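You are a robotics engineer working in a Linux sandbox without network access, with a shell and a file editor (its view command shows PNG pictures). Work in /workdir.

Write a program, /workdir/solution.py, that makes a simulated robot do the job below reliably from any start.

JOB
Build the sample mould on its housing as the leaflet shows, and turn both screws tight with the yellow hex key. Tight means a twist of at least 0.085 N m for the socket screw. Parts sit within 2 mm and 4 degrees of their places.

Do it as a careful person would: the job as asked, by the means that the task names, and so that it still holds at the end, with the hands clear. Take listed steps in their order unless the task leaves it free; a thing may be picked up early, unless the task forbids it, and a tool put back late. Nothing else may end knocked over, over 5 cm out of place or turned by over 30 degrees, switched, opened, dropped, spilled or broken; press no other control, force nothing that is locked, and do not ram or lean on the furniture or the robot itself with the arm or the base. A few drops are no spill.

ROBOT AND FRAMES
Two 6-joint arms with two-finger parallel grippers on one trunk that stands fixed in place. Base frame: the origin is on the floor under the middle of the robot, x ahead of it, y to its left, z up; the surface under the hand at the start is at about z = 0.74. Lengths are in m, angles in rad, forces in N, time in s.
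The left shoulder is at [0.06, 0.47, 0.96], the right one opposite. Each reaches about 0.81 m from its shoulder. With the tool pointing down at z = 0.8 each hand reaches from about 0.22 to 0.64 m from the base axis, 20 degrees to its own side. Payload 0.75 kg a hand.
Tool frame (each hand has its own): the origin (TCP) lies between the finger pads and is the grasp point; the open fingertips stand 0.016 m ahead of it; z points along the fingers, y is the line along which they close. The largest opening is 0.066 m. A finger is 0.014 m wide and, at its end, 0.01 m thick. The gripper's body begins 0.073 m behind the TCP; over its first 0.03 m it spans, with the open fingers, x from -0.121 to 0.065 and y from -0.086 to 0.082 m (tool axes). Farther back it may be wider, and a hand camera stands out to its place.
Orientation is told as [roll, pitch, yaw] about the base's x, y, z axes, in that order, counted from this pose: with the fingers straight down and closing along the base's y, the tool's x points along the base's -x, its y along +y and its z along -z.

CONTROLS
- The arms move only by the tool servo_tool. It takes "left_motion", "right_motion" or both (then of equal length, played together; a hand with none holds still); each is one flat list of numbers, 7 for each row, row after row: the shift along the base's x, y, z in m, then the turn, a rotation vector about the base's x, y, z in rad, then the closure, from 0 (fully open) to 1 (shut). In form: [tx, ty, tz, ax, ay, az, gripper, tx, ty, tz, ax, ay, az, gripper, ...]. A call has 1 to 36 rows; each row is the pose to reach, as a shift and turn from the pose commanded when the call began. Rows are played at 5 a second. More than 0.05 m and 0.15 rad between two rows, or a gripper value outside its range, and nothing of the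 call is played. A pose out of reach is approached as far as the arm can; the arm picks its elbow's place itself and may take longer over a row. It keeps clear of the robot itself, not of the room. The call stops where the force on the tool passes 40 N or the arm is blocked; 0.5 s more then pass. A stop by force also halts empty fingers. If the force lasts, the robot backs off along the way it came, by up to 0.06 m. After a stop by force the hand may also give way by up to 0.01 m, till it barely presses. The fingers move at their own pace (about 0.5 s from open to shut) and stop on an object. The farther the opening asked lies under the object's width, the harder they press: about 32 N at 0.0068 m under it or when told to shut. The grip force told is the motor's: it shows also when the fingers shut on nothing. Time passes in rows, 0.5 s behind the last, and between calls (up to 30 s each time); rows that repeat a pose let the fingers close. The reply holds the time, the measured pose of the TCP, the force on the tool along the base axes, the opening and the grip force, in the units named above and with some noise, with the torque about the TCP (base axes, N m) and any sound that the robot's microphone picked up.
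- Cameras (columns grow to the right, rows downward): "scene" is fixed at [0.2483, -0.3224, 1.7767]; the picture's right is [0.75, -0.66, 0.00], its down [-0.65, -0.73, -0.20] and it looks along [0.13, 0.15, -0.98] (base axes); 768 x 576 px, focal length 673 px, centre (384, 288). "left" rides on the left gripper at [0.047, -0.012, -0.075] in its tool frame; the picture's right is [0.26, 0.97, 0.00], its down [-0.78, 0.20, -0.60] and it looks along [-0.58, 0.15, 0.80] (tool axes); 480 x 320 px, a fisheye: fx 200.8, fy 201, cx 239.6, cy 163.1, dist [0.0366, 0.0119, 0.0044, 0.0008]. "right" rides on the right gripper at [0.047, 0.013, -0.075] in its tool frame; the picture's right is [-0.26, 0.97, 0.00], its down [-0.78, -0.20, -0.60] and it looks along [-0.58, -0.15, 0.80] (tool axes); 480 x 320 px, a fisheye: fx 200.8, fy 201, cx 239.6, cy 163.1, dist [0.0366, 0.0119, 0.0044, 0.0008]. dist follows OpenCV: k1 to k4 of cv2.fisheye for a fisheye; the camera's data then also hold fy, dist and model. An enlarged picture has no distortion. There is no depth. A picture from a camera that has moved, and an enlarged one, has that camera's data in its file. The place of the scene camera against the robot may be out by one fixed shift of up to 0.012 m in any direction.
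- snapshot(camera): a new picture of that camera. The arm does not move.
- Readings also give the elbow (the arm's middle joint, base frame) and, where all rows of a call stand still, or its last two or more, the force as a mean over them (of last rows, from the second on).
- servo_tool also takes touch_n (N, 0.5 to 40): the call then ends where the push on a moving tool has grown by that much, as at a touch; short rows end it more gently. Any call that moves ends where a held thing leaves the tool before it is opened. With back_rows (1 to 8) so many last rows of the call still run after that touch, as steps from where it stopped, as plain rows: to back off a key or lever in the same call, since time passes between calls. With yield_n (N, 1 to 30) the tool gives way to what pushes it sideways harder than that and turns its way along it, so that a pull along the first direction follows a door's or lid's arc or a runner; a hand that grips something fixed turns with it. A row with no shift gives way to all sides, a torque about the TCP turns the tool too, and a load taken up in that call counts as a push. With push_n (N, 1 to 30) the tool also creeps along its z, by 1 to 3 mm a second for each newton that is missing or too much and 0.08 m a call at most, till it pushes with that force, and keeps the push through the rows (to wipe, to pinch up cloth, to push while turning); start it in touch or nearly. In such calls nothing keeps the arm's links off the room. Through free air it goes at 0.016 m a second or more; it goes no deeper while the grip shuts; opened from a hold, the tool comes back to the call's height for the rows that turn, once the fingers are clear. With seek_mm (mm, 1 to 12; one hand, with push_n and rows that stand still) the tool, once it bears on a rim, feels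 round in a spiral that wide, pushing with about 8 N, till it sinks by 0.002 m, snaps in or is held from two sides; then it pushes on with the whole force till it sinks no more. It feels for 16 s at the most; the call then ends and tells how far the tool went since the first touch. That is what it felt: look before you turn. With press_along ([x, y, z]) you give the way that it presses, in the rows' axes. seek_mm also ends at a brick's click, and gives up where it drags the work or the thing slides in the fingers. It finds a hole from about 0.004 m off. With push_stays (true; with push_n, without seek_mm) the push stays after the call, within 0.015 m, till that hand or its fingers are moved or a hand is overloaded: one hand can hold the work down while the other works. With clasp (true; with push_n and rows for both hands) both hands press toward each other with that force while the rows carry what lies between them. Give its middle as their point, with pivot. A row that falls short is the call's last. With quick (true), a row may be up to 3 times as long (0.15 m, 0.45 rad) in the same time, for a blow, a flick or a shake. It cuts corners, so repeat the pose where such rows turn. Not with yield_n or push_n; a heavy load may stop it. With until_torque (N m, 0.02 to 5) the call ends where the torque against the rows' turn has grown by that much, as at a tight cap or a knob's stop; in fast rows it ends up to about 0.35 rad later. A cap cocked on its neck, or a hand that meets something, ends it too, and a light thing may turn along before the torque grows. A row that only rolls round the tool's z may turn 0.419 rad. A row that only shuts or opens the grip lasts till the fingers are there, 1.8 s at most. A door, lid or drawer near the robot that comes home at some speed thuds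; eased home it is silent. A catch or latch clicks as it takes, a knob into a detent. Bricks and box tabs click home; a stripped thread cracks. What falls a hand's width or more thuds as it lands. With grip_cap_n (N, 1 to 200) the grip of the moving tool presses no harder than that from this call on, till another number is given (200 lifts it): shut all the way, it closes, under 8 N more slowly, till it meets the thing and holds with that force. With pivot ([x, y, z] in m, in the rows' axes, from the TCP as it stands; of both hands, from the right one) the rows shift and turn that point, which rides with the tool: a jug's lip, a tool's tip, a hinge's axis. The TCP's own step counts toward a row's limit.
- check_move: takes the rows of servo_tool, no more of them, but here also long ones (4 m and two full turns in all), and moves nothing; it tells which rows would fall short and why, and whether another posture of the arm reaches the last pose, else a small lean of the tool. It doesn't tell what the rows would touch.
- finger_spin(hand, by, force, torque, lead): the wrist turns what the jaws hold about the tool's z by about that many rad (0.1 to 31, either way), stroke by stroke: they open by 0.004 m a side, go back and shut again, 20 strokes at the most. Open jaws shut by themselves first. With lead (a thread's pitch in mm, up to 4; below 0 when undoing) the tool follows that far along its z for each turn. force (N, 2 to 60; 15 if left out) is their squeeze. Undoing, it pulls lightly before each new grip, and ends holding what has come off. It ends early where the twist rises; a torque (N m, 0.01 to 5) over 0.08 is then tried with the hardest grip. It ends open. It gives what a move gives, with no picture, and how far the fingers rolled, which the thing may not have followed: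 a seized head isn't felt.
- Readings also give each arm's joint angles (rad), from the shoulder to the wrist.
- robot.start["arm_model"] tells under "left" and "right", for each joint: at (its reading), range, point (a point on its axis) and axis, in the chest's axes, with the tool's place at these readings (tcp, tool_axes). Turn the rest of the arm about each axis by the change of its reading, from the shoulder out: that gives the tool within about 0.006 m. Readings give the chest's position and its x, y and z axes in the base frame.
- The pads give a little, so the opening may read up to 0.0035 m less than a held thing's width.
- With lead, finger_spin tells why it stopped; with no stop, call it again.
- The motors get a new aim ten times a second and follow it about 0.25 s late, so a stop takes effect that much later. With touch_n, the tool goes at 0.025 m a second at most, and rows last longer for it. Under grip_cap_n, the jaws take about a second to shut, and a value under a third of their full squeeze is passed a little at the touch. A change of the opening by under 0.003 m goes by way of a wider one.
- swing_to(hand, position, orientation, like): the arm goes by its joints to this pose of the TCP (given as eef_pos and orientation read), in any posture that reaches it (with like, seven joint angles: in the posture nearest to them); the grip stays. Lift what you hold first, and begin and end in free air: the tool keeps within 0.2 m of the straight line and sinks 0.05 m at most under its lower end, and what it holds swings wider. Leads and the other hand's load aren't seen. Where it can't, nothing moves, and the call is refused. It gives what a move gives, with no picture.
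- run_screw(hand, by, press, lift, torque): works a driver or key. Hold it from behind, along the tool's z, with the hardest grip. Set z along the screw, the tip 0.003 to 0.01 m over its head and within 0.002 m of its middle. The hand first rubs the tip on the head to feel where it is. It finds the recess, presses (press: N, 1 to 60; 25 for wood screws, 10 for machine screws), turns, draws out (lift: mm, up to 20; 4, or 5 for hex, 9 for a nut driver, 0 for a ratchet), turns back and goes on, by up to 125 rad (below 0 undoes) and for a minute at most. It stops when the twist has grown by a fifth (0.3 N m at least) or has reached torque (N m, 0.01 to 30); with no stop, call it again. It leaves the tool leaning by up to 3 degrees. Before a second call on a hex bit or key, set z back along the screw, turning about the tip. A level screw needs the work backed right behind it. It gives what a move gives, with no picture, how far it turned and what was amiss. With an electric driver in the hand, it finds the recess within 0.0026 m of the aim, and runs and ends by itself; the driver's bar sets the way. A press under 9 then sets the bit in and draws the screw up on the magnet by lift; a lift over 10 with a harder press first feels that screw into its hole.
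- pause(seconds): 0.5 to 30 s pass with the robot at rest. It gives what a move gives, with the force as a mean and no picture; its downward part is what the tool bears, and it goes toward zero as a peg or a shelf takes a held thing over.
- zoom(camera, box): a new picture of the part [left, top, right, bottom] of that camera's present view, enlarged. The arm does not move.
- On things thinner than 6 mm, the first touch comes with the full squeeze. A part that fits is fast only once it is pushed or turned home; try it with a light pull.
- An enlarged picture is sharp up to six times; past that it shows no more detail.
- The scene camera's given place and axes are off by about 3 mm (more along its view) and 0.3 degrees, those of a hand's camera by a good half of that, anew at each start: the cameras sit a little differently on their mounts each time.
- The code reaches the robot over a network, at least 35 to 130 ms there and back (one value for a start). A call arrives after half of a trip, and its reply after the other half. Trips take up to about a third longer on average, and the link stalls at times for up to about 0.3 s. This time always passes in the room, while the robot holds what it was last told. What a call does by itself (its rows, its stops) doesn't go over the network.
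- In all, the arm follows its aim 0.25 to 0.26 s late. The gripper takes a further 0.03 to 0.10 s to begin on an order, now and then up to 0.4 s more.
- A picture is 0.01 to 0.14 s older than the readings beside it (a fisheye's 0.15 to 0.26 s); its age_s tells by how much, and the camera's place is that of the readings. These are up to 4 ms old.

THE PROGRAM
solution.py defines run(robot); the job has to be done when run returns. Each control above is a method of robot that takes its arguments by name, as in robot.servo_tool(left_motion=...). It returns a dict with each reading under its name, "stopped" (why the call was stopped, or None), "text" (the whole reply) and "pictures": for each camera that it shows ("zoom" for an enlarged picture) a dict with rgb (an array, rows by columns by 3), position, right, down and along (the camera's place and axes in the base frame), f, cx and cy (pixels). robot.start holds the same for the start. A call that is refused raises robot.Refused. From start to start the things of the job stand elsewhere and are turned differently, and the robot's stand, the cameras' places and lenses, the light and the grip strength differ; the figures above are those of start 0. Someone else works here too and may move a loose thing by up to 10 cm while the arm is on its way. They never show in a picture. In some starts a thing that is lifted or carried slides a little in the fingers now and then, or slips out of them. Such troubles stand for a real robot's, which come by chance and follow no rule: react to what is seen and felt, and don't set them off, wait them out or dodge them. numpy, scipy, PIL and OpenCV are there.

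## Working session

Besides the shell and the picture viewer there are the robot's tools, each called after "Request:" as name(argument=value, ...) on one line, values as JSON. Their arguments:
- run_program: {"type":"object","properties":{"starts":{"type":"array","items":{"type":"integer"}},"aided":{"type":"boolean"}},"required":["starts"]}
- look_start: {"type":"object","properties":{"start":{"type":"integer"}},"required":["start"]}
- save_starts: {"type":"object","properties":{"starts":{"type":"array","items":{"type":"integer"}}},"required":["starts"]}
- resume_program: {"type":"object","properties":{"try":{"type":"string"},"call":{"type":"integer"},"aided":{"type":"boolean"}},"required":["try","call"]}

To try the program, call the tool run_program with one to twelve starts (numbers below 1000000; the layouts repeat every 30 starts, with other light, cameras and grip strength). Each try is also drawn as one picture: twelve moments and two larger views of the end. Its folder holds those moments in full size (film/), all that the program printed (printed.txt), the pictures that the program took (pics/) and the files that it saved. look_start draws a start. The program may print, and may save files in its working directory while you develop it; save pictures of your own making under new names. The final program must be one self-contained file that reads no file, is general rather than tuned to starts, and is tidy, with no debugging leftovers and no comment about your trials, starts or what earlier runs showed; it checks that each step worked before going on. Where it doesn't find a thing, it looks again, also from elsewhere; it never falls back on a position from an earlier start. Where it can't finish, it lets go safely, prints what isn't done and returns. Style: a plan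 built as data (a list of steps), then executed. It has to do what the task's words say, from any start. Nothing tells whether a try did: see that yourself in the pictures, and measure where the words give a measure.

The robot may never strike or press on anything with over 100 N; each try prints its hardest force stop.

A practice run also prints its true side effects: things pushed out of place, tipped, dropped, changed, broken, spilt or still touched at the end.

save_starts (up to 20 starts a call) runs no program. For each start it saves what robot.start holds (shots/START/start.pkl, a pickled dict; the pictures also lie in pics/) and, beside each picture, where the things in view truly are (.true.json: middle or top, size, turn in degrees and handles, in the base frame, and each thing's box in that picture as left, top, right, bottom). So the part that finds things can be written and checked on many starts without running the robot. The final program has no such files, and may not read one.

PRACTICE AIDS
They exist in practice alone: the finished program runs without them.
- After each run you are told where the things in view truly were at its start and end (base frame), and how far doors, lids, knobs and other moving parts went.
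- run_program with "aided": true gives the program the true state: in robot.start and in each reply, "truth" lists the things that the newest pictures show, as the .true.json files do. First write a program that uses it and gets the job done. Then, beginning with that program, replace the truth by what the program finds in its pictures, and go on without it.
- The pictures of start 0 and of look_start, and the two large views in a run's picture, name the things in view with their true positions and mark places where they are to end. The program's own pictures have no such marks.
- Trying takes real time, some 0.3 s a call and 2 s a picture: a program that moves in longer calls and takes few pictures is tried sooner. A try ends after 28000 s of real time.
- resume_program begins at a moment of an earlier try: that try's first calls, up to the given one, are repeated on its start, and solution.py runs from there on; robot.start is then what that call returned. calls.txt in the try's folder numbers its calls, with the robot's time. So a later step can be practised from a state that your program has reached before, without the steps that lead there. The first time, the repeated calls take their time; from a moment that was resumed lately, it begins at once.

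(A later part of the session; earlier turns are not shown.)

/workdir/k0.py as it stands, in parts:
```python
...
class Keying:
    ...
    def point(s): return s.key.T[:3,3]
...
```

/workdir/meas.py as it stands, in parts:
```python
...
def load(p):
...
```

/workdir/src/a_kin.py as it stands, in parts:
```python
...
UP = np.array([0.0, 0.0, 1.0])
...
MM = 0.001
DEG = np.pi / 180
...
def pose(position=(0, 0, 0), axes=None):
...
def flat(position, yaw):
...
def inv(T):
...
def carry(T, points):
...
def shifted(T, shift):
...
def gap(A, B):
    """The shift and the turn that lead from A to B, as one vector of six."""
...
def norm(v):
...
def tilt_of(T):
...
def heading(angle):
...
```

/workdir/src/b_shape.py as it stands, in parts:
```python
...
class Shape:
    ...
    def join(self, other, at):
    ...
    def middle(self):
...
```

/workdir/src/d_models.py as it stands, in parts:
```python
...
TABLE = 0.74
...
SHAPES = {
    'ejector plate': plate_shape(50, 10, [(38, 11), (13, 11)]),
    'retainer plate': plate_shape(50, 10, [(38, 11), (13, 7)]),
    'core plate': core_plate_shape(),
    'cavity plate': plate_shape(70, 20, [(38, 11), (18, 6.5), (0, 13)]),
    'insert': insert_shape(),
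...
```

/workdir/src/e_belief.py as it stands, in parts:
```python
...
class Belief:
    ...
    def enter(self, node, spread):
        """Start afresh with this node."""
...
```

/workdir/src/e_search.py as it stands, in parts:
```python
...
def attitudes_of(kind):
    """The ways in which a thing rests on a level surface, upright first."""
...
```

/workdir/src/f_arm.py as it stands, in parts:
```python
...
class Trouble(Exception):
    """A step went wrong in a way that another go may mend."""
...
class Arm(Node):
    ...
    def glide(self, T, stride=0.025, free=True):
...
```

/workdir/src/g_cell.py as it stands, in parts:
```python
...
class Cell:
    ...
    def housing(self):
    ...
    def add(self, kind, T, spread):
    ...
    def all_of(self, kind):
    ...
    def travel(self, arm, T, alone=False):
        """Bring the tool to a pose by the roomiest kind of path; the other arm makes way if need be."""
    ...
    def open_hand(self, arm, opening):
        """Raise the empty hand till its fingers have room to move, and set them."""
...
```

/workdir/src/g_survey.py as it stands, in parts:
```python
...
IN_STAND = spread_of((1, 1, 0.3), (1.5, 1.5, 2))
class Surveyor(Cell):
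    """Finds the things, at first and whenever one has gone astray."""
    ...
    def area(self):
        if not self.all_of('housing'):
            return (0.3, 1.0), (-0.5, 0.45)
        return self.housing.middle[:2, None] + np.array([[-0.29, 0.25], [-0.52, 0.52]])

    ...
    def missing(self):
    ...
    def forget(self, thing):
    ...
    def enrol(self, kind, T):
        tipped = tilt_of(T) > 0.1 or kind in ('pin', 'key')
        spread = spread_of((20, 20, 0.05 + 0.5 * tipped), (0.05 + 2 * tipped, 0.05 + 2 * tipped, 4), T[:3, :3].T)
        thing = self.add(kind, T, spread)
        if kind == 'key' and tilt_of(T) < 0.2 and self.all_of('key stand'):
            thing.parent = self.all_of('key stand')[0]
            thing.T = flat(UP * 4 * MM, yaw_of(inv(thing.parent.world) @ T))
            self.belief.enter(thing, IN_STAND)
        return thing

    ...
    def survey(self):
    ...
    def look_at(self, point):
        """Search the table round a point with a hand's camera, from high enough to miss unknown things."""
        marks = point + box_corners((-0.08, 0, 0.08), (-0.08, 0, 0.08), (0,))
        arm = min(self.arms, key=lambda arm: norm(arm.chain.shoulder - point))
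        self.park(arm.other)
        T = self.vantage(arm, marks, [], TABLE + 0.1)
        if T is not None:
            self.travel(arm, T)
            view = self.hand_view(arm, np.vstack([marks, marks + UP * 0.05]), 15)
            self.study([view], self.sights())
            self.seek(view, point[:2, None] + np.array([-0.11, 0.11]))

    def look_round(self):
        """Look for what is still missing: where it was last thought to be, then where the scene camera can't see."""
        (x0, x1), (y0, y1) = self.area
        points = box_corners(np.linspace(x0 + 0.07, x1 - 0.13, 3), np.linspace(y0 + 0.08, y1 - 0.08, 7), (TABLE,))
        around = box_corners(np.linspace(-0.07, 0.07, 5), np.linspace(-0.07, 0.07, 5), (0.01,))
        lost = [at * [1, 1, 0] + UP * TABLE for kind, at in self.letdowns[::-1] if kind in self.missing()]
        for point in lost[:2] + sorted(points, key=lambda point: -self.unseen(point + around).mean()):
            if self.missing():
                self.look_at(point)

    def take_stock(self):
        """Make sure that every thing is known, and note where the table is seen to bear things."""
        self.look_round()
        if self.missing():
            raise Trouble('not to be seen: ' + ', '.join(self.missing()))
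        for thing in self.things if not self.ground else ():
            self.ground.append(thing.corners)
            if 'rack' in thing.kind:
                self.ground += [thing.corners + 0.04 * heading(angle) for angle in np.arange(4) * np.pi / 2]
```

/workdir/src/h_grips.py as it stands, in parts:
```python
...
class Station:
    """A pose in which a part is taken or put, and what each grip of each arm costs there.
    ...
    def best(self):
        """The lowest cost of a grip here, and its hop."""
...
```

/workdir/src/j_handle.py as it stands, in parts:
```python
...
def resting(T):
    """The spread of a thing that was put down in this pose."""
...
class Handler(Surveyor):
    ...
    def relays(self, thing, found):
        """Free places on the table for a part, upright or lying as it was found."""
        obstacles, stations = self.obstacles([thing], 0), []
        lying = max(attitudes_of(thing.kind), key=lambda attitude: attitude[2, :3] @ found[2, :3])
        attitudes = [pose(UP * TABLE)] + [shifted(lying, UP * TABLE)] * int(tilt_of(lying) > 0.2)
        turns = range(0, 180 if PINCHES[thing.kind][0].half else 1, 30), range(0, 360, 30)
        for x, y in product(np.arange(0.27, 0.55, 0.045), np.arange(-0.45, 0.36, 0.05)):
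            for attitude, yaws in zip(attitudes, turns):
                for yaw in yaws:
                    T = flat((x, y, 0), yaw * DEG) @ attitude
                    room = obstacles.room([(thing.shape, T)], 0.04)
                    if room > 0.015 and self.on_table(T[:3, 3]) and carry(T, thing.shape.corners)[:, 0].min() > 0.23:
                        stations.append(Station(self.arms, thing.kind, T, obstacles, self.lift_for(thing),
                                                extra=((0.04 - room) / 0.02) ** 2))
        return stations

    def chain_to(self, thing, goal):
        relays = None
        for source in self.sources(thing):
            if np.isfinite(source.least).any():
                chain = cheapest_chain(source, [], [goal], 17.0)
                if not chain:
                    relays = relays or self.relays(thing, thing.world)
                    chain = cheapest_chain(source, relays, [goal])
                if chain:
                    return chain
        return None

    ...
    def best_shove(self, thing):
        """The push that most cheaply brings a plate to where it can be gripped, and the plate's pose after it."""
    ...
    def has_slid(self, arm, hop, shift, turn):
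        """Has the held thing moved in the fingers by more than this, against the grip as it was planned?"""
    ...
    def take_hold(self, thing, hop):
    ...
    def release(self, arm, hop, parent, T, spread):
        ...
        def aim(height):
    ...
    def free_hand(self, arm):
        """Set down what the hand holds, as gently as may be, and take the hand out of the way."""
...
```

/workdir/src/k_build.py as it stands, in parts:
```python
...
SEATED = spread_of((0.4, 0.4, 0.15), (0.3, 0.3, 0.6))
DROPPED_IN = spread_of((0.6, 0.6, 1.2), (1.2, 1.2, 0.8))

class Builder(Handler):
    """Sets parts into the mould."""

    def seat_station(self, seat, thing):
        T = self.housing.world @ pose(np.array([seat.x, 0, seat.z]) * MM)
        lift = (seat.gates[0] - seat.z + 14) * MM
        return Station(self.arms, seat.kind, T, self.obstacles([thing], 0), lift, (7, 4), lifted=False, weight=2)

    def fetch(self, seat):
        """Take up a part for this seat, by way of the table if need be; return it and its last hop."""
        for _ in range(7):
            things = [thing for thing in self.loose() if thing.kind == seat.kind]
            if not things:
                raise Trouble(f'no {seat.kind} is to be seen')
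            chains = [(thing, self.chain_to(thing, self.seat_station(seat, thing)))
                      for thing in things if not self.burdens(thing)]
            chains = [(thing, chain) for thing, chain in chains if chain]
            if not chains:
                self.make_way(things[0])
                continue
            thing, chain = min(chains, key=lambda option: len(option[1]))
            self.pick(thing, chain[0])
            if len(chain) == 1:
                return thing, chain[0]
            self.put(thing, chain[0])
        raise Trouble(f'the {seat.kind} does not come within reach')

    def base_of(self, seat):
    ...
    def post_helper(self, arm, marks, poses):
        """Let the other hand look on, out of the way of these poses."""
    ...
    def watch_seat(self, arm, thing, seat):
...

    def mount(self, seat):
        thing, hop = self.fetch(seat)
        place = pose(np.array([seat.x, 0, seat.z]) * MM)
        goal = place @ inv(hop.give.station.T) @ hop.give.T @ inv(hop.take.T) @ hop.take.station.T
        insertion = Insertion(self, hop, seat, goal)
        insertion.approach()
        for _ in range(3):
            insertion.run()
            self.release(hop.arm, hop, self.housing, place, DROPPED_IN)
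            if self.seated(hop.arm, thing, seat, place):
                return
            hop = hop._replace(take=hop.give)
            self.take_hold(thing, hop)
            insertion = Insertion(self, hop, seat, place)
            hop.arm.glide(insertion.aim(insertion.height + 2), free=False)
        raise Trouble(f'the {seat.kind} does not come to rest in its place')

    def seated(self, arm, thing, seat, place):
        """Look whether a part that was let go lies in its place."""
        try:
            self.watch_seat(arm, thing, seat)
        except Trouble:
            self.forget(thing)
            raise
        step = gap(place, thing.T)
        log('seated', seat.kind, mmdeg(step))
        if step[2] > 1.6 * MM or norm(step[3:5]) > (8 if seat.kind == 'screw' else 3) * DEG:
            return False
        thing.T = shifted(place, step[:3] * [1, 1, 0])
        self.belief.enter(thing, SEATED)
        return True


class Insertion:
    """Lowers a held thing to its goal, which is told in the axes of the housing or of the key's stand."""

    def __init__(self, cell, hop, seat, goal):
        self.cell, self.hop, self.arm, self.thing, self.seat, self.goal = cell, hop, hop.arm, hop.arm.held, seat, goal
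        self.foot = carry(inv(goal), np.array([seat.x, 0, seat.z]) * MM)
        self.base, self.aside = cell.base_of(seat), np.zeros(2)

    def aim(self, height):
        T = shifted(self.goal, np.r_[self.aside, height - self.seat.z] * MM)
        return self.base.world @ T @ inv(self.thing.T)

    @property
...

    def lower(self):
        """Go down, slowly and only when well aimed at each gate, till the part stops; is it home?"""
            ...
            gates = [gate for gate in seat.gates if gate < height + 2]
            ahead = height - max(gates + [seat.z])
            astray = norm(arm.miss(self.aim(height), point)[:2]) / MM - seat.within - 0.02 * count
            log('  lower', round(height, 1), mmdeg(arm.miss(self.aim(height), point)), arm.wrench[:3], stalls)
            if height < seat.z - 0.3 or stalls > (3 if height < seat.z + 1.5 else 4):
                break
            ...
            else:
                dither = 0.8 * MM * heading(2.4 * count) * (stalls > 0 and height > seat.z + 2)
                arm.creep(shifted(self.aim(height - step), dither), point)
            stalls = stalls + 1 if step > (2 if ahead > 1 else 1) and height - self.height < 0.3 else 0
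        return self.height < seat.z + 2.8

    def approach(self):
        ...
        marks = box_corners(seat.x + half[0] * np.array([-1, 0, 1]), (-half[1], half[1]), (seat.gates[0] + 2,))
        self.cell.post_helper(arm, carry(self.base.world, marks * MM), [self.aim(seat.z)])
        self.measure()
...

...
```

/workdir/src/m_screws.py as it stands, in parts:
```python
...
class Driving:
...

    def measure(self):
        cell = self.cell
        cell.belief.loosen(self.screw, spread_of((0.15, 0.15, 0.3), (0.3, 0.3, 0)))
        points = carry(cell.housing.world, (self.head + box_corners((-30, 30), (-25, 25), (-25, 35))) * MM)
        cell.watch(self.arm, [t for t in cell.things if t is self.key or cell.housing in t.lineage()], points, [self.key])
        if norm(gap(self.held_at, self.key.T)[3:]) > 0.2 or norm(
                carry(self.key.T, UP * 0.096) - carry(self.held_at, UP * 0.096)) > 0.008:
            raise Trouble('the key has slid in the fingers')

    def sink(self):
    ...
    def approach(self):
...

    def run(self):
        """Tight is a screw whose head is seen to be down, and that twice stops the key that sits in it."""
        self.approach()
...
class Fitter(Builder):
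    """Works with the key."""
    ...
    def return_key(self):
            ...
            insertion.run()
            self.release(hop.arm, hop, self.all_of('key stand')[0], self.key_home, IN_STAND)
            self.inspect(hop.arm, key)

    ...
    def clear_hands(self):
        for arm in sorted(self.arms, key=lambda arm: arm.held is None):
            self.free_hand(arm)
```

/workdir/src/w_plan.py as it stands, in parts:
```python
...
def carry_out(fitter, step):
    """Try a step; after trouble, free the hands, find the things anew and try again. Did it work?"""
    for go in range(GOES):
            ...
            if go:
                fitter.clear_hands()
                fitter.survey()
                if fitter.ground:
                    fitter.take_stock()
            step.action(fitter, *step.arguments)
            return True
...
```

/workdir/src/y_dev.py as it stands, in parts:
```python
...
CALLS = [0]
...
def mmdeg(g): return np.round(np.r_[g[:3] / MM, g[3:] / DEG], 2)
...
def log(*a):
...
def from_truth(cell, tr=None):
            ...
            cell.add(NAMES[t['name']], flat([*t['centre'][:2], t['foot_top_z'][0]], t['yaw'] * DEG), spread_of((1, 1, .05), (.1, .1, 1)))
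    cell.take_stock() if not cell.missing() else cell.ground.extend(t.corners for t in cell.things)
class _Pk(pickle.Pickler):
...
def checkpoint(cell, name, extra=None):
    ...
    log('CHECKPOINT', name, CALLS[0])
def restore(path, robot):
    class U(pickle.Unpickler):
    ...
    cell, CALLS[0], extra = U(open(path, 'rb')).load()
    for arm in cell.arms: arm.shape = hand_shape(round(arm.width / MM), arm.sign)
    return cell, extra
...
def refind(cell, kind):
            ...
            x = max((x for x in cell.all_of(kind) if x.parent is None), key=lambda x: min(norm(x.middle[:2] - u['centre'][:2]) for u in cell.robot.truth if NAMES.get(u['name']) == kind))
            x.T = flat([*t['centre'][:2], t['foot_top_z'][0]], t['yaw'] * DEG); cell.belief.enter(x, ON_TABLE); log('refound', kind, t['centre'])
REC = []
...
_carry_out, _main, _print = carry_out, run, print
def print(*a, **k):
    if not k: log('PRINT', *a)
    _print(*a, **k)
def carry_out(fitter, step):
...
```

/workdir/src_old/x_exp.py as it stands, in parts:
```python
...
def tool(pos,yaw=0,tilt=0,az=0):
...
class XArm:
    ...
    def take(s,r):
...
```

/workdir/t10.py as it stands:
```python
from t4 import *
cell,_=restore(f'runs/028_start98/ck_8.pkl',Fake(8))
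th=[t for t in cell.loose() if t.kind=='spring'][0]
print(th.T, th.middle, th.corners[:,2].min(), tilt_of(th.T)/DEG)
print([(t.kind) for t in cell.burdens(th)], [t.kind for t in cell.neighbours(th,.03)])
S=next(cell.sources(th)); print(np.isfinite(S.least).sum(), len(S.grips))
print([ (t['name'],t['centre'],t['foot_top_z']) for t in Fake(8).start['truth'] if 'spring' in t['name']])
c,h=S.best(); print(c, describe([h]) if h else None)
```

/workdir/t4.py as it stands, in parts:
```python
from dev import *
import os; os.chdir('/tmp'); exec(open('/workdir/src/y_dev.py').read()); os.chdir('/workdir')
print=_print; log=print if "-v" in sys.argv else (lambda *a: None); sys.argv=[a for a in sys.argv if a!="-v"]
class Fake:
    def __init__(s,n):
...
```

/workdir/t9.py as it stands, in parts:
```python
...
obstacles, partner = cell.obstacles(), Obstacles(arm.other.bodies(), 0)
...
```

```bash
cd /workdir; cat > ed.py <<'E'
def sub(f,a,b,n=1):
    f='/workdir/src/'+f if '/' not in f else f
    s=open(f).read(); assert s.count(a)>=1,(f,a); assert n!=1 or s.count(a)==1,(f,a,s.count(a)); open(f,'w').write(s.replace(a,b))
def between(f,a,b,new):
    """replace from the start of a up to (not including) b"""
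    f='/workdir/src/'+f if '/' not in f else f
    s=open(f).read(); assert s.count(a)==1,(f,a,s.count(a)); i=s.index(a); j=len(s) if b is None else s.index(b,i+1); open(f,'w').write(s[:i]+new+s[j:])
E
python3 - <<'E'
from ed import *
sub('j_handle.py',"lying = max(attitudes_of(thing.kind), key=lambda attitude: attitude[2, :3] @ found[2, :3])","lying = min(attitudes_of(thing.kind), key=lambda attitude: abs(tilt_of(attitude) - tilt_of(found)))")
f='k_build.py'
sub(f,'''class Builder(Handler):
    """Sets parts into the mould."""

    def seat_station(self, seat, thing):
        T = self.housing.world @ pose(np.array([seat.x, 0, seat.z]) * MM)
''','''def place_of(seat):
    return pose(np.array([seat.x, 0, seat.z]) * MM)


class Builder(Handler):
    """Sets parts into the mould."""

    seat = None

    def seat_station(self, seat, thing):
        T = self.housing.world @ place_of(seat)
''')
sub(f,"key=lambda option: len(option[1]))","key=lambda option: option[1][0].cost)")
between(f,"    def mount(self, seat):","class Insertion:",'''    def mount(self, seat):
        self.seat = seat
        thing = next((t for t in self.all_of(seat.kind) if t.parent is self.housing and abs(t.T[0, 3] / MM - seat.x) < 8), None)
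        if thing:
            hop = self.revisit(thing, seat)
        else:
            thing, hop = self.fetch(seat)
            twin = inv(hop.give.station.T) @ hop.give.T @ inv(hop.take.T) @ hop.take.station.T
            insertion = Insertion(self, hop, seat, place_of(seat) @ twin)
            insertion.approach()
            insertion.run()
        for _ in range(3):
            if self.seated(hop.arm, thing, seat):
                return
            hop = hop._replace(take=hop.give)
            self.take_hold(thing, hop)
            insertion = Insertion(self, hop, seat, place_of(seat))
            hop.arm.glide(insertion.aim(insertion.height + 2), free=False)
            insertion.run()
        raise Trouble(f'the {seat.kind} does not come to rest in its place')

    def revisit(self, thing, seat):
        """Bring the hands back to a seat, one of them ready to take the part in it."""
        hop = self.seat_station(seat, thing).best()[1]
        if hop is None:
            raise Trouble(f'no hand reaches the place of the {seat.kind}')
        self.open_hand(hop.arm, hop.take.opening)
        self.travel(hop.arm, shifted(hop.take.tool, UP * hop.take.station.lift))
        self.post_helper(hop.arm, thing.corners, [hop.take.tool])
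        return hop

    def seated(self, arm, thing, seat):
        """Look whether a part that was let go lies in its place."""
        try:
            self.watch_seat(arm, thing, seat)
        except Trouble:
            self.forget(thing)
            raise
        step = gap(place_of(seat), thing.T)
        log('seated', seat.kind, mmdeg(step))
        if step[2] > 1.6 * MM or norm(step[3:5]) > (8 if seat.kind == 'screw' else 3) * DEG:
            return False
        thing.T = shifted(place_of(seat), step[:3] * [1, 1, 0])
        self.belief.enter(thing, SEATED)
        return True

    def look_into_seat(self):
        """A part that was lost over the mould may have fallen into its place."""
        seat = self.seat
        if seat and seat.kind in self.missing() and norm((self.letdowns[-1][1] - self.housing.middle)[:2]) < 0.08:
            thing = self.add(seat.kind, place_of(seat), DROPPED_IN)
            thing.parent = self.housing
            try:
                self.watch_seat(self.revisit(thing, seat).arm, thing, seat)
            except Trouble:
                self.things.remove(thing)


''')
between(f,"    def measure(self):","    def lower(self):",'''    def measure(self):
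        cell, arm = self.cell, self.arm
        cell.watch_seat(arm, self.thing, self.seat)
        room = cell.obstacles().room([(arm.shape, self.aim(self.free_fall))], 0)
        log('  room', round(room / MM, 1))
        if self.seat.kind != 'key' and (room < -1.5 * MM or cell.has_slid(arm, self.hop, 0.012, 20 * DEG)):
            raise Trouble(f'the {self.thing.kind} has slid in the fingers')

''')
sub(f,"""        self.base, self.aside = cell.base_of(seat), np.zeros(2)
""","""        self.base, self.aside = cell.base_of(seat), np.zeros(2)
        self.free_fall = min(seat.z + 12, seat.gates[-1] - 4)
""")
sub(f,'''of the housing or of the key's stand."""''','''of the housing or of the key's stand.

    From the height of free fall down it is guided on all sides, and may be let go if the hand gets no lower.
    """''')
between(f,"    def run(self):",None,'''    def feel_way_in(self):
        for attempt in range(12):
            self.measure()
            with suppress(Stopped):
                if self.lower():
                    return
            log(' STUCK', self.height)
            if attempt and self.height < self.free_fall:
                return
            self.aside = 0.45 * np.sqrt(attempt) * heading(2.4 * attempt)[:2]
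            self.arm.glide(self.aim(self.height + 3.5), free=False)
        raise Trouble(f'the {self.thing.kind} does not go in')

    def run(self):
        """Set the thing in and let go; after trouble, draw it back out."""
        try:
            self.feel_way_in()
        except Trouble:
            if not self.arm.emptied and self.height < self.seat.gates[0] + 5:
                self.arm.glide(self.aim(self.seat.gates[0] + 10), 0.008, free=False)
            raise
        if self.seat.kind == 'key':
            self.cell.release(self.arm, self.hop, self.base, self.goal, IN_STAND)
        else:
            self.cell.release(self.arm, self.hop, self.base, place_of(self.seat), DROPPED_IN)
''')
sub('m_screws.py',"""            self.release(hop.arm, hop, self.all_of('key stand')[0], self.key_home, IN_STAND)
""","")
sub('m_screws.py',"""            self.free_hand(arm)
""","""            self.free_hand(arm)

    def recover(self):
        \"\"\"After trouble: shun the last pose a little, free the hands and find the things anew.\"\"\"
        if self.errand:
            self.errand[0].mishaps.append(self.errand[1])
        self.clear_hands()
        self.look_into_seat()
        self.survey()
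        if self.ground:
            self.take_stock()
""")
sub('w_plan.py',"""                fitter.clear_hands()
                fitter.survey()
                if fitter.ground:
                    fitter.take_stock()
""","""                fitter.recover()
""")
sub('w_plan.py','after trouble, free the hands, find the things anew and try again','after trouble, recover and try again')
f='g_survey.py'
sub(f,"np.array([[-0.29, 0.25], [-0.52, 0.52]])","np.array([[-0.265, 0.25], [-0.52, 0.52]])")
sub(f,"self.seek(view, point[:2, None] + np.array([-0.11, 0.11]))","self.seek(view, np.clip(point[:2, None] + np.array([-0.11, 0.11]), *np.transpose(self.area)[..., None]))")
sub(f,"""        thing = self.add(kind, T, spread)
""","""        gap_below = carry(T, SHAPES[kind].corners)[:, 2].min() - TABLE
        thing = self.add(kind, shifted(T, -UP * gap_below * (abs(gap_below) < 3 * MM)), spread)
""")
sub('y_dev.py',"ON_TABLE","resting(x.T)")
s=open('src/y_dev.py').read()
s+='''_seek = Surveyor.seek
def seek(s, view, area=None):
    if s.missing() and s.ground or area is not None:
        checkpoint(s, f'seek{CALLS[0]}', dict(rgb=np.asarray(view.rgb).astype(np.uint8), f=view.f, centre=view.centre, node=view.node, area=area))
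    return _seek(s, view, area)
Surveyor.seek = seek
'''
s=s.replace("    if not k: log('PRINT', *a)\n    _print(*a, **k)","    if not k: log('PRINT', *a); a = [' '.join(map(str, a))[:110]]\n    _print(*a, **k)")
open('src/y_dev.py','w').write(s)
E
sed -i 's/^class Fake:/SEATS=[s.arguments[0] for s in PLAN[4:16]]\nclass Fake:/' t4.py
python3 - <<'E'
from t4 import *
out=[]
for n in range(20):
    tr=Fake(n).start['truth']; pin=max((t['centre'] for t in tr if t['name']=='ejector pin'),key=lambda c:c[1])
    out.append([round(min(t['centre'][0] for t in tr)-pin[0]-.17,3),round(max(t['centre'][0] for t in tr)-pin[0]-.17,3),round(min(t['centre'][1] for t in tr)-pin[1]+.205,3),round(max(t['centre'][1] for t in tr)-pin[1]+.205,3)])
print(np.min(out,0),np.max(out,0))
E
sed -n 1,45p src/c_fit.py; (OMP_NUM_THREADS=1 python3 t10.py; OMP_NUM_THREADS=1 python3 t9.py 028_start92 13 2) 2>&1 | tail -20 | cut -c1-200
```

```text
[-0.262  0.02  -0.478  0.205] [-0.17   0.293 -0.296  0.456]


# ---------------------------------------------------------------- pictures and edge fitting

DIRECTIONS = 8


def camera_pose(picture):
    axes = np.array([picture['right'], picture['down'], picture['along']], float).T
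    u, _, vt = np.linalg.svd(axes)
    return pose(picture['position'], u @ vt)


class View:
    """An undistorted picture, the node of its camera and the things that may block it."""

    def __init__(self, picture, node, screens=()):
        self.rgb = np.asarray(picture['rgb'])[..., :3]
        self.f = float(picture['f'])
        self.centre = np.array([picture['cx'], picture['cy']], float) - 0.5
        self.size = np.array(self.rgb.shape[1::-1])
        self.node, self.screens = node, list(screens)
        self.maps = {}

    @cached_property
    def smooth(self):
        return cv2.GaussianBlur(self.rgb.astype(np.float32), (0, 0), 0.8)

    @cached_property
    def edges(self):
        return oriented_edges(self.smooth)

    def part(self, low, high, scale=1.0):
        """The view between two corners, at another scale."""
        low = np.clip(low, 0, self.size - 16).astype(int)
        high = np.clip(high, low + 16, self.size).astype(int)
        rgb = cv2.resize(self.rgb[low[1]:high[1], low[0]:high[0]], None, fx=scale, fy=scale, interpolation=cv2.INTER_AREA)
        cx, cy = (self.centre + 0.5 - low) * scale
        return View(dict(rgb=rgb, f=self.f * scale, cx=cx, cy=cy), self.node, self.screens)

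    def around(self, points, margin):
        pixels = self.project(points)[0]
        return self.part(pixels.min(0) - margin, pixels.max(0) + margin)

    def project(self, points):
Traceback (most recent call last):
  File "/workdir/t10.py", line 2, in <module>
    cell,_=restore(f'runs/028_start98/ck_8.pkl',Fake(8))
           ~~~~~~~^^^^^^^^^^^^^^^^^^^^^^^^^^^^^^^^^^^^^^
  File "<string>", line 79, in restore
TypeError: Hop.__new__() missing 2 required positional arguments: 'choice' and 'cost'
Traceback (most recent call last):
  File "/workdir/t9.py", line 3, in <module>
    cell,_=restore(f'runs/{run_}/ck_{ck}.pkl',Fake(lay))
           ~~~~~~~^^^^^^^^^^^^^^^^^^^^^^^^^^^^^^^^^^^^^^
  File "<string>", line 79, in restore
TypeError: Hop.__new__() missing 2 required positional arguments: 'choice' and 'cost'
```

```bash
cd /workdir; python3 - <<'E'
from t4 import *
for n in range(20):
    tr=Fake(n).start['truth']; pin=max((t['centre'] for t in tr if t['name']=='ejector pin'),key=lambda c:c[1])
    for t in tr:
        d=np.array(t['centre'][:2])-pin[:2]-[.17,-.205]
        if d[0]<-.24 or d[0]>.17: print(n,t['name'],np.round(d,3),t['centre'])
E
sed -i "s/^def restore(path, robot):/Hop.__new__.__defaults__ = (0, 0)\ndef restore(path, robot):/; s/    for arm in cell.arms: arm.shape = hand_shape(round(arm.width \/ MM), arm.sign)/    for arm in cell.arms: arm.shape = hand_shape(round(arm.width \/ MM), arm.sign); arm.__dict__.setdefault('mishaps', [])\n    cell.__dict__.setdefault('errand', None)/" src/y_dev.py
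(OMP_NUM_THREADS=1 python3 t10.py; OMP_NUM_THREADS=1 python3 t9.py 028_start92 13 2 | head -3) 2>&1 | tail -20 | cut -c1-200
```

```text
0 socket screw [-0.255 -0.067] [0.295, -0.217, 0.75]
1 socket screw [-0.24  -0.154] [0.26, -0.254, 0.75]
2 socket screw [-0.24   0.012] [0.21, 0.112, 0.75]
2 leaflet [0.293 0.13 ] [0.743, 0.23, 0.873]
5 return spring [-0.245 -0.077] [0.255, -0.177, 0.754]
9 leaflet [0.27  0.107] [0.72, -0.093, 0.873]
10 core plate [0.203 0.317] [0.653, 0.117, 0.75]
12 socket screw [-0.258 -0.162] [0.242, -0.212, 0.75]
14 return spring [-0.254  0.307] [0.346, 0.207, 0.754]
15 leaflet [0.255 0.038] [0.755, -0.112, 0.873]
18 return spring [-0.26  -0.185] [0.24, -0.335, 0.754]
18 socket screw [-0.262 -0.043] [0.238, -0.193, 0.75]
19 leaflet [0.271 0.055] [0.771, -0.145, 0.873]
[[ 0.2066 -0.0471 -0.9773  0.3769]
 [-0.9436  0.2543 -0.2118 -0.0354]
 [ 0.2585  0.966   0.0081  0.748 ]
 [ 0.      0.      0.      1.    ]] [ 0.3627 -0.0385  0.7482] 0.7385678066679404 89.53678931533045
[] []
58 104
[('return spring', [0.406, 0.231, 0.754], [0.74, 0.769]), ('return spring', [0.367, -0.042, 0.75], [0.737, 0.762])]
0.45185645968426036 right G[-14.0, -0.0, 21.0] [0.38, -0.04] dir[-0.01, -0.0, -1.0] op34 -> [0.38, -0.04] dir[-0.01, -0.0, -1.0] op34
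right G[-7.0, 0.0, 28.0] [0.4, -0.22] dir[0.32, -0.56, -0.77] op24 -> [0.45, 0.09] dir[0.32, 0.56, -0.77] op17
q [ 0.6422  0.4153  1.6035  0.5122  0.8468 -1.119 ] goal [ 0.9062  0.6817  1.6066 -0.6673  1.3054  2.2363]
False
```

```bash
cd /workdir; python3 - <<'E'
from ed import *
sub('g_survey.py',"[[-0.265, 0.25], [-0.52, 0.52]]","[[-0.272, 0.32], [-0.52, 0.52]]")
sub('g_survey.py',"x1 - 0.13, 3)","x1 - 0.2, 3)")
E
cat > t7.py <<'E'
from t4 import *
for n in map(int,sys.argv[1:]):
    cell=Fitter(Fake(n)); from_truth(cell); out=[]
    if n==16: cell.things=[t for t in cell.things if t.kind!='pin']
    for seat in SEATS:
        th=[t for t in cell.all_of(seat.kind) if t.parent is None]
        if not th: continue
        t0=time.process_time()
        c=cell.chain_to(th[0],cell.seat_station(seat,th[0])); pre=''
        if not c and 'plate' in seat.kind:
            h,end=cell.best_shove(th[0])
            if h:
                pre=f'shove '; th[0].T=end; c=cell.chain_to(th[0],cell.seat_station(seat,th[0]))
        out.append(seat.kind[:3]+':'+pre+('NONE' if not c else ''.join(h.arm.side[0] for h in c)+('S' if c[0].take.station.slide.any() else '')+f'{np.arccos(-c[-1].give.tool[2,2])/DEG:.0f}/{c[0].cost:.0f}'))
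        th[0].parent=cell.housing; th[0].T=place_of(seat)
    print(n,np.round(cell.housing.middle[:2],2),' '.join(out),flush=True)
E
export OMP_NUM_THREADS=1; (timeout 560 python3 t7.py 0 1 2 3 4 5 6 7 8 9 > /tmp/a.txt 2>&1 &  timeout 560 python3 t7.py 10 11 12 13 14 15 16 17 18 19 > /tmp/b.txt 2>&1; wait); cat /tmp/a.txt /tmp/b.txt
```

```text
Traceback (most recent call last):
  File "/workdir/t7.py", line 3, in <module>
    cell=Fitter(Fake(n)); from_truth(cell); out=[]
                          ~~~~~~~~~~^^^^^^
  File "<string>", line 62, in from_truth
  File "/workdir/src/g_survey.py", line 120, in take_stock
    self.look_round()
    ~~~~~~~~~~~~~~~^^
  File "/workdir/src/g_survey.py", line 114, in look_round
    for point in lost[:2] + sorted(points, key=lambda point: -self.unseen(point + around).mean()):
                            ~~~~~~^^^^^^^^^^^^^^^^^^^^^^^^^^^^^^^^^^^^^^^^^^^^^^^^^^^^^^^^^^^^^^^
  File "/workdir/src/g_survey.py", line 114, in <lambda>
    for point in lost[:2] + sorted(points, key=lambda point: -self.unseen(point + around).mean()):
                                                              ~~~~~~~~~~~^^^^^^^^^^^^^^^^
  File "/workdir/src/g_survey.py", line 94, in unseen
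    return ~(view.inside(view.project(points)[0], 40) & view.clear(points, self.things))
             ^^^^^^^^^^^
AttributeError: 'NoneType' object has no attribute 'inside'
Traceback (most recent call last):
  File "/workdir/t7.py", line 3, in <module>
    cell=Fitter(Fake(n)); from_truth(cell); out=[]
                          ~~~~~~~~~~^^^^^^
  File "<string>", line 62, in from_truth
  File "/workdir/src/g_survey.py", line 120, in take_stock
    self.look_round()
    ~~~~~~~~~~~~~~~^^
  File "/workdir/src/g_survey.py", line 114, in look_round
    for point in lost[:2] + sorted(points, key=lambda point: -self.unseen(point + around).mean()):
                            ~~~~~~^^^^^^^^^^^^^^^^^^^^^^^^^^^^^^^^^^^^^^^^^^^^^^^^^^^^^^^^^^^^^^^
  File "/workdir/src/g_survey.py", line 114, in <lambda>
    for point in lost[:2] + sorted(points, key=lambda point: -self.unseen(point + around).mean()):
                                                              ~~~~~~~~~~~^^^^^^^^^^^^^^^^
  File "/workdir/src/g_survey.py", line 94, in unseen
    return ~(view.inside(view.project(points)[0], 40) & view.clear(points, self.things))
             ^^^^^^^^^^^
AttributeError: 'NoneType' object has no attribute 'inside'
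```

```bash
cd /workdir; python3 - <<'E'
from ed import *
sub('g_survey.py','''        """Make sure that every thing is known, and note where the table is seen to bear things."""
        self.look_round()
''','''        """Make sure that every thing is known, and note where the table is seen to bear things."""
        if self.missing():
            self.look_round()
''')
sub('y_dev.py',"cell.take_stock() if not cell.missing() else cell.ground.extend(t.corners for t in cell.things)","cell.missing = lambda: []; cell.take_stock(); del cell.missing")
E
export OMP_NUM_THREADS=1; (timeout 560 python3 t7.py 0 1 2 3 4 5 6 7 8 9 > /tmp/a.txt 2>&1 &  timeout 560 python3 t7.py 10 11 12 13 14 15 16 17 18 19 > /tmp/b.txt 2>&1; wait); cat /tmp/a.txt /tmp/b.txt
```

```text
0 [ 0.55 -0.15] eje:r10/15 pin:r30/8 pin:r60/9 ret:shove NONE spr:rr40/28 spr:r10/11 cor:r30/8 ins:r30/8 cav:r40/7 bus:r30/8 scr:r30/9 scr:r40/8
1 [ 0.5 -0.1] eje:lr30/19 pin:r30/8 pin:r50/9 ret:lr30/18 spr:r30/8 spr:lr10/15 cor:l50/23 ins:r30/8 cav:r30/6 bus:lr30/14 scr:r20/8 scr:r40/8
2 [0.45 0.1 ] eje:l10/8 pin:l10/7 pin:l10/7 ret:l10/7 spr:l0/6 spr:l20/6 cor:l30/10 ins:r50/15 cav:r50/11 bus:l20/7 scr:l30/8 scr:r40/11
3 [ 0.5 -0.2] eje:lr30/15 pin:r10/6 pin:r10/7 ret:lr20/14 spr:lr20/11 spr:r10/6 cor:shove lr20/12 ins:r0/8 cav:r10/5 bus:r10/8 scr:r20/7 scr:r10/7
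4 [ 0.5  -0.05] eje:lr30/17 pin:r50/12 pin:r40/9 ret:l50/16 spr:r40/9 spr:r10/12 cor:l50/13 ins:r20/14 cav:r40/7 bus:r30/11 scr:r30/9 scr:r40/8
5 [ 0.5 -0.1] eje:lr30/15 pin:r30/8 pin:r50/9 ret:lr30/14 spr:r30/7 spr:r10/9 cor:lr30/13 ins:r30/8 cav:r30/6 bus:r20/12 scr:r20/8 scr:r40/8
6 [ 0.55 -0.1 ] eje:lr30/21 pin:r50/10 pin:r60/9 ret:lr40/18 spr:r40/17 spr:lr10/23 cor:lr50/16 ins:rr50/15 cav:r40/9 bus:r40/9 scr:r30/11 scr:r30/8
7 [ 0.5  -0.25] eje:lr30/15 pin:r10/5 pin:r10/7 ret:lr20/16 spr:r10/6 spr:r10/6 cor:r20/6 ins:r20/7 cav:r0/5 bus:r20/7 scr:r20/7 scr:r10/7
8 [ 0.45 -0.2 ] eje:r10/11 pin:r10/6 pin:r10/7 ret:r30/9 spr:lr20/11 spr:r10/6 cor:lr20/15 ins:r10/7 cav:r10/5 bus:r20/7 scr:r20/7 scr:r20/7
9 [ 0.45 -0.2 ] eje:lr10/14 pin:r10/6 pin:r10/7 ret:lr10/13 spr:r40/14 spr:r10/7 cor:r30/8 ins:r0/9 cav:r0/5 bus:r20/7 scr:r20/7 scr:r20/7
10 [ 0.45 -0.2 ] eje:lr30/20 pin:r10/6 pin:r10/7 ret:r30/9 spr:lr10/14 spr:r40/13 cor:lrS20/20 ins:r20/7 cav:r10/6 bus:r20/7 scr:r20/7 scr:r20/7
11 [ 0.55 -0.1 ] eje:lr30/20 pin:r50/10 pin:r60/9 ret:shove lr40/18 spr:r40/11 spr:r10/15 cor:lr50/15 ins:r40/10 cav:r40/13 bus:r20/13 scr:r30/10 scr:r30/8
12 [ 0.5  -0.05] eje:r30/12 pin:r50/12 pin:r40/9 ret:lr40/15 spr:r40/9 spr:lr10/18 cor:lr40/12 ins:r30/12 cav:r30/8 bus:r40/8 scr:NONE scr:r40/8
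13 [ 0.5  -0.15] eje:lr30/15 pin:r20/7 pin:r50/9 ret:lr30/14 spr:lr30/12 spr:r20/13 cor:shove lr20/12 ins:r20/7 cav:r20/6 bus:r10/11 scr:r20/8 scr:r10/8
14 [ 0.6 -0.1] eje:shove NONE pin:r60/12 pin:r50/10 ret:rr50/40 spr:NONE spr:NONE cor:lr50/26 ins:r50/18 cav:r50/15 bus:r60/11 scr:r40/12 scr:r40/9
15 [ 0.5  -0.15] eje:r30/14 pin:r20/7 pin:r50/9 ret:lr20/15 spr:lr30/13 spr:lr0/13 cor:lr20/12 ins:r10/8 cav:r20/6 bus:NONE scr:r20/7 scr:r10/7
16 [ 0.5 -0.2] eje:rr0/27 ret:r10/7 spr:r20/6 spr:r10/6 cor:lr20/13 ins:r20/7 cav:r10/5 bus:r20/7 scr:r20/7 scr:r10/7
17 [ 0.55 -0.2 ] eje:lr30/15 pin:r20/7 pin:r60/9 ret:lr40/15 spr:r30/13 spr:lr10/19 cor:r30/6 ins:r30/8 cav:r30/6 bus:r20/9 scr:r20/14 scr:r40/8
18 [ 0.5  -0.15] eje:lr10/18 pin:r20/7 pin:r50/9 ret:r40/14 spr:r30/10 spr:r10/9 cor:lr20/13 ins:lr20/15 cav:r20/6 bus:r30/9 scr:r20/7
19 [ 0.5 -0.2] eje:r10/10 pin:r10/6 pin:r10/7 ret:r30/8 spr:r10/6 spr:lr10/12 cor:lr30/17 ins:r20/7 cav:r10/5 bus:r20/7 scr:r20/8
```

```bash
cd /workdir; cat > t11.py <<'E'
from t4 import *
cell=Fitter(Fake(3)); from_truth(cell)
keep=[t for t in cell.things if t.kind in('housing','leaflet')]
parts={}
for x in map(float,sys.argv[1:]):
  for y in (-.25,-.15,-.1,-.05,0,.05):
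    cell.things=list(keep); cell.housing.T=flat((x,y,TABLE),-90*DEG); keep[1].T=flat((x+.29,y,TABLE),-90*DEG); out=[]
    for seat in SEATS:
        th=cell.add(seat.kind,place_of(seat),SEATED); th.parent=cell.housing; r=[]
        for drop in (0,8,16) if seat.kind in('ejector plate','retainer plate','spring') else (0,):
            c,h=cell.seat_station(seat._replace(z=seat.z+drop),th).best()
            r.append('--' if not h else f'{h.arm.side[0]}{np.arccos(-h.give.tool[2,2])/DEG:.0f}/{c:.0f}')
        out.append(seat.kind[:2]+':'+','.join(r))
    print(x,y,' '.join(out),flush=True)
E
export OMP_NUM_THREADS=1; (timeout 560 python3 t11.py .5 .55 > /tmp/a.txt 2>&1 &  timeout 560 python3 t11.py .6 > /tmp/b.txt 2>&1; wait); cat /tmp/a.txt /tmp/b.txt
```

```text
0.5 -0.25 ej:r0/3,r0/0,r0/0 pi:r10/0 pi:r10/1 re:r10/2,r0/0,r0/0 sp:r10/1,r10/1,r10/1 sp:r10/1,r10/1,r10/1 co:r0/0 in:r20/2 ca:r0/0 bu:r20/2 sc:r20/2 sc:r10/2
0.5 -0.15 ej:r30/3,r10/1,r20/1 pi:r10/1 pi:r60/3 re:r30/2,r20/1,r20/1 sp:r30/1,r30/1,r30/1 sp:r0/2,r10/1,r10/1 co:r20/0 in:r20/2 ca:r20/1 bu:r20/2 sc:r20/2 sc:r10/2
0.5 -0.1 ej:r30/3,r40/2,r30/1 pi:r20/2 pi:r50/2 re:r30/2,r30/1,r30/1 sp:r40/2,r40/1,r40/2 sp:r10/4,r20/1,r20/1 co:r30/1 in:r30/2 ca:r30/1 bu:r30/3 sc:r30/3 sc:r40/3
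0.5 -0.05 ej:r30/4,r40/2,r40/2 pi:r50/3 pi:r50/2 re:r40/3,r40/2,r40/1 sp:r40/3,r40/3,r50/2 sp:r10/7,r30/2,r30/1 co:r40/1 in:r40/3 ca:r40/1 bu:r40/3 sc:r50/4 sc:r40/3
0.5 0 ej:r30/9,r50/5,r50/4 pi:l50/4 pi:r50/4 re:r50/5,r50/4,r50/4 sp:r40/10,l40/4,l50/2 sp:l40/10,r40/4,r50/2 co:r50/2 in:r60/4 ca:r50/2 bu:r60/4 sc:l50/4 sc:r50/4
0.5 0.05 ej:l30/4,l40/2,l40/2 pi:l50/2 pi:l50/3 re:l40/3,l40/2,l40/1 sp:l10/7,l30/2,l30/1 sp:l40/3,l40/3,l50/2 co:l40/1 in:l40/3 ca:l40/1 bu:l40/3 sc:l40/3 sc:l50/4
0.55 -0.25 ej:r30/3,r10/1,r20/1 pi:r10/1 pi:r0/3 re:r30/2,r20/1,r20/1 sp:r30/1,r30/1,r30/1 sp:r0/2,r10/1,r10/1 co:r20/0 in:r20/2 ca:r20/1 bu:r20/2 sc:r20/2 sc:r10/3
0.55 -0.15 ej:r30/4,r40/2,r30/2 pi:r20/2 pi:r60/3 re:r40/3,r30/2,r40/1 sp:r40/3,r40/2,r50/2 sp:r10/6,r20/2,r30/1 co:r40/1 in:r40/3 ca:r40/1 bu:r30/3 sc:r30/4 sc:r40/3
0.55 -0.1 ej:r30/6,r40/4,r40/3 pi:r50/3 pi:r50/3 re:r50/4,r40/3,r40/3 sp:r40/6,r40/5,r50/4 sp:r10/10,r30/3,r40/2 co:r50/2 in:r50/4 ca:r50/2 bu:r40/3 sc:r30/4 sc:r30/3
0.55 -0.05 ej:r30/12,r50/8,r50/7 pi:r30/4 pi:r50/3 re:r50/7,r50/7,r50/6 sp:r40/15,r50/13,l40/8 sp:--,r40/5,r50/3 co:r60/4 in:r60/6 ca:r60/4 bu:r60/4 sc:r40/5 sc:r30/4
0.55 0 ej:--,r50/27,r40/18 pi:r80/6 pi:l80/7 re:r50/27,r50/13,r60/12 sp:--,l40/11,l40/5 sp:--,r40/11,r40/5 co:r60/9 in:r70/10 ca:r60/8 bu:r70/8 sc:l40/5 sc:r40/5
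0.55 0.05 ej:l30/12,l50/8,l50/7 pi:l50/3 pi:l50/5 re:l50/7,l50/7,l50/6 sp:--,l40/5,l50/3 sp:l40/15,l50/13,r40/8 co:l60/4 in:l60/6 ca:l60/4 bu:l60/4 sc:l30/4 sc:l40/5
0.6 -0.25 ej:r30/6,r40/4,r30/3 pi:r20/2 pi:r60/4 re:r40/5,r30/3,r40/3 sp:r40/5,r40/4,r40/4 sp:r10/7,r30/4,r30/2 co:r40/3 in:r40/5 ca:r50/2 bu:r20/2 sc:r30/4 sc:r30/3
0.6 -0.15 ej:r30/12,r40/9,r40/9 pi:r60/3 pi:r60/3 re:r50/9,r40/9,r40/8 sp:r40/13,r40/12,r50/10 sp:--,r40/7,r30/3 co:r50/6 in:r60/8 ca:r50/5 bu:r40/3 sc:r40/5 sc:r40/4
0.6 -0.1 ej:--,r50/27,r40/18 pi:r50/4 pi:r50/3 re:r50/27,r40/17,r50/13 sp:--,--,r50/30 sp:--,r40/11,r40/3 co:r60/10 in:r60/11 ca:r60/9 bu:r60/4 sc:r40/6 sc:r40/4
0.6 -0.05 ej:--,--,-- pi:r80/7 pi:r60/6 re:--,--,-- sp:--,--,l50/15 sp:--,--,r40/5 co:r60/28 in:r60/30 ca:r60/17 bu:r70/6 sc:r50/8 sc:r50/6
0.6 0 ej:--,--,-- pi:r80/9 pi:l80/9 re:--,--,-- sp:--,--,l50/9 sp:--,--,r50/9 co:-- in:-- ca:-- bu:r70/27 sc:l80/7 sc:r80/7
0.6 0.05 ej:--,--,-- pi:l60/6 pi:l80/8 re:--,--,-- sp:--,--,l40/5 sp:--,--,r50/15 co:l60/28 in:l60/30 ca:l60/17 bu:l70/6 sc:l50/6 sc:l50/9
```

```bash
cd /workdir; python3 - <<'E'
from ed import *
f='k_build.py'
between(f,"    def seat_station(self, seat, thing):","    def fetch(",'''    def seat_stations(self, seat, thing):
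        """Where a part may be let go: in its place or, well down on the guide posts, a little above it."""
        obstacles = self.obstacles([thing], 0)
        return [Station(self.arms, seat.kind, self.housing.world @ place_of(seat, drop), obstacles,
                        (seat.gates[0] - seat.z - drop + 14) * MM, (7, 4), 0.35 * drop, weight=2, lifted=False)
                for drop in (0, 8, 16, 26) if drop == 0 or seat.z + drop < seat.gates[-1] - 20]

''')
sub(f,'''def place_of(seat):
    return pose(np.array([seat.x, 0, seat.z]) * MM)''','''def place_of(seat, above=0):
    return pose(np.array([seat.x, 0, seat.z + above]) * MM)''')
sub(f,"self.chain_to(thing, self.seat_station(seat, thing))","self.chain_to(thing, self.seat_stations(seat, thing))")
sub(f,"hop = self.seat_station(seat, thing).best()[1]","hop = min((station.best() for station in self.seat_stations(seat, thing)), key=lambda option: option[0])[1]")
sub(f,"""        self.free_fall = min(seat.z + 12, seat.gates[-1] - 4)
""","""        drop = (inv(self.base.world) @ hop.give.station.T)[2, 3] / MM - seat.z
        self.floor = seat.z + (drop + 2 if drop > 4 else 0)
        self.free_fall = min(self.floor + 12, seat.gates[-1] - 4)
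""")
sub(f,"ahead = height - max(gates + [seat.z])","ahead = height - max(gates + [self.floor])")
sub(f,"if height < seat.z - 0.3 or stalls > (3 if height < seat.z + 1.5 else 4):","if height < self.floor - 0.3 or stalls > (3 if height < self.floor + 1.5 else 4):")
sub(f,"(stalls > 0 and height > seat.z + 2)","(stalls > 0 and height > self.floor + 2)")
sub(f,"return self.height < seat.z + 2.8","return self.height < self.floor + 2.8")
sub(f,"[self.aim(seat.z)])","[self.aim(self.floor)])")
f='j_handle.py'
sub(f,"def chain_to(self, thing, goal):","def chain_to(self, thing, goals):")
sub(f,"[], [goal], 17.0)","[], goals, 17.0)")
sub(f,"relays, [goal])","relays, goals)")
E
sed -i 's/seat_station(/seat_stations(/g' t7.py t9.py t4.py; sed -i "s/+f'{np.arccos(-c\[-1\].give.tool\[2,2\])\/DEG:.0f}\/{c\[0\].cost:.0f}'/+f'{np.arccos(-c[-1].give.tool[2,2])\/DEG:.0f}\/{c[0].cost:.0f}'+'^'*int(((c[-1].give.station.T[2,3]-TABLE)\/MM-seat.z+1)\/8)/" t7.py
export OMP_NUM_THREADS=1; (timeout 560 python3 t7.py 0 4 6 > /tmp/a.txt 2>&1 &  timeout 560 python3 t7.py 12 14 > /tmp/b.txt 2>&1; wait); cat /tmp/a.txt /tmp/b.txt; python3 - <<'E'
from t4 import *
for n in (0,12):
    print([(t['name'][:8],t['centre'][:2],t['yaw']) for t in Fake(n).start['truth']])
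E
```

```text
0 [ 0.55 -0.15] eje:r20/12^ pin:r30/8 pin:r60/9 ret:shove NONE spr:rr40/28 spr:r20/10^ cor:r30/8 ins:r30/8 cav:r40/7 bus:r30/8 scr:r30/9 scr:r40/8
4 [ 0.5  -0.05] eje:lr30/17 pin:r50/12 pin:r40/9 ret:l50/16 spr:r40/9 spr:r30/10^ cor:l50/13 ins:r20/14 cav:r40/7 bus:r30/11 scr:r30/9 scr:r40/8
6 [ 0.55 -0.1 ] eje:lr30/21 pin:r50/10 pin:r60/9 ret:lr40/18 spr:r40/17 spr:lr30/18^ cor:lr50/16 ins:rr50/15 cav:r40/9 bus:r40/9 scr:r30/11 scr:r30/8
12 [ 0.5  -0.05] eje:r50/12^ pin:r50/12 pin:r40/9 ret:lr40/15 spr:r40/9 spr:lr30/15^ cor:lr40/12 ins:r30/12 cav:r30/8 bus:r40/8 scr:NONE scr:r40/8
14 [ 0.6 -0.1] eje:lr50/35^^^ pin:r60/12 pin:r50/10 ret:rr50/32^^ spr:lr50/50^^ spr:lr40/19^^ cor:lr50/26 ins:r50/18 cav:r50/15 bus:r60/11 scr:r40/12 scr:r40/9
[('ejector ', [0.416, -0.101], -173.0), ('retainer', [0.592, 0.051], -87.0), ('core pla', [0.462, 0.029], -102.0), ('core ins', [0.384, -0.186], -89.0), ('cavity p', [0.55, -0.375], -91.0), ('sprue bu', [0.357, -0.547], -26.0), ('ejector ', [0.38, 0.055], -90.0), ('return s', [0.657, -0.167], 146.0), ('ejector ', [0.38, 0.018], -90.0), ('return s', [0.405, -0.381], 110.0), ('socket s', [0.295, -0.217], -8.0), ('socket s', [0.315, -0.311], 170.0), ('t-handle', [0.47, -0.53], -90.0)]
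[('ejector ', [0.32, -0.055], -91.0), ('retainer', [0.463, 0.381], -167.0), ('core pla', [0.55, 0.138], 135.0), ('core ins', [0.59, -0.162], -8.0), ('cavity p', [0.47, -0.293], -123.0), ('sprue bu', [0.378, -0.176], -163.0), ('ejector ', [0.33, 0.155], -90.0), ('return s', [0.312, -0.134], -6.0), ('ejector ', [0.33, 0.118], -90.0), ('return s', [0.444, 0.172], 5.0), ('socket s', [0.292, -0.388], 17.0), ('socket s', [0.242, -0.212], -154.0), ('t-handle', [0.42, -0.43], -90.0)]
```

```bash
cd /workdir; ls shots/12/pics; python3 - <<'E'
from PIL import Image
import json
d=json.load(open('/workdir/shots/12/pics/000_scene.true.json')); d=d if isinstance(d,list) else d.get('things',d)
b=[t for t in d if 'screw' in t['name']]; print(b)
im=Image.open('/workdir/shots/12/pics/000_scene.png'); x=b[0]['box']; cx,cy=(x[0]+x[2])//2,(x[1]+x[3])//2
im.crop((cx-110,cy-90,cx+70,cy+60)).resize((900,750),Image.BICUBIC).save('/workdir/v/a.png')
E
```

```text
000_left.json
000_left.png
000_left.true.json
000_right.json
000_right.png
000_right.true.json
000_scene.json
000_scene.png
000_scene.true.json
[{'name': 'socket screw', 'centre': [0.292, -0.388, 0.75], 'size': [0.01, 0.01, 0.02], 'yaw': 17.0, 'tilt': 0, 'foot_top_z': [0.74, 0.76], 'box': [533, 507, 541, 514]}, {'name': 'socket screw', 'centre': [0.242, -0.212, 0.75], 'size': [0.01, 0.01, 0.02], 'yaw': -154.0, 'tilt': 0, 'foot_top_z': [0.74, 0.76], 'box': [416, 447, 423, 454]}]
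```

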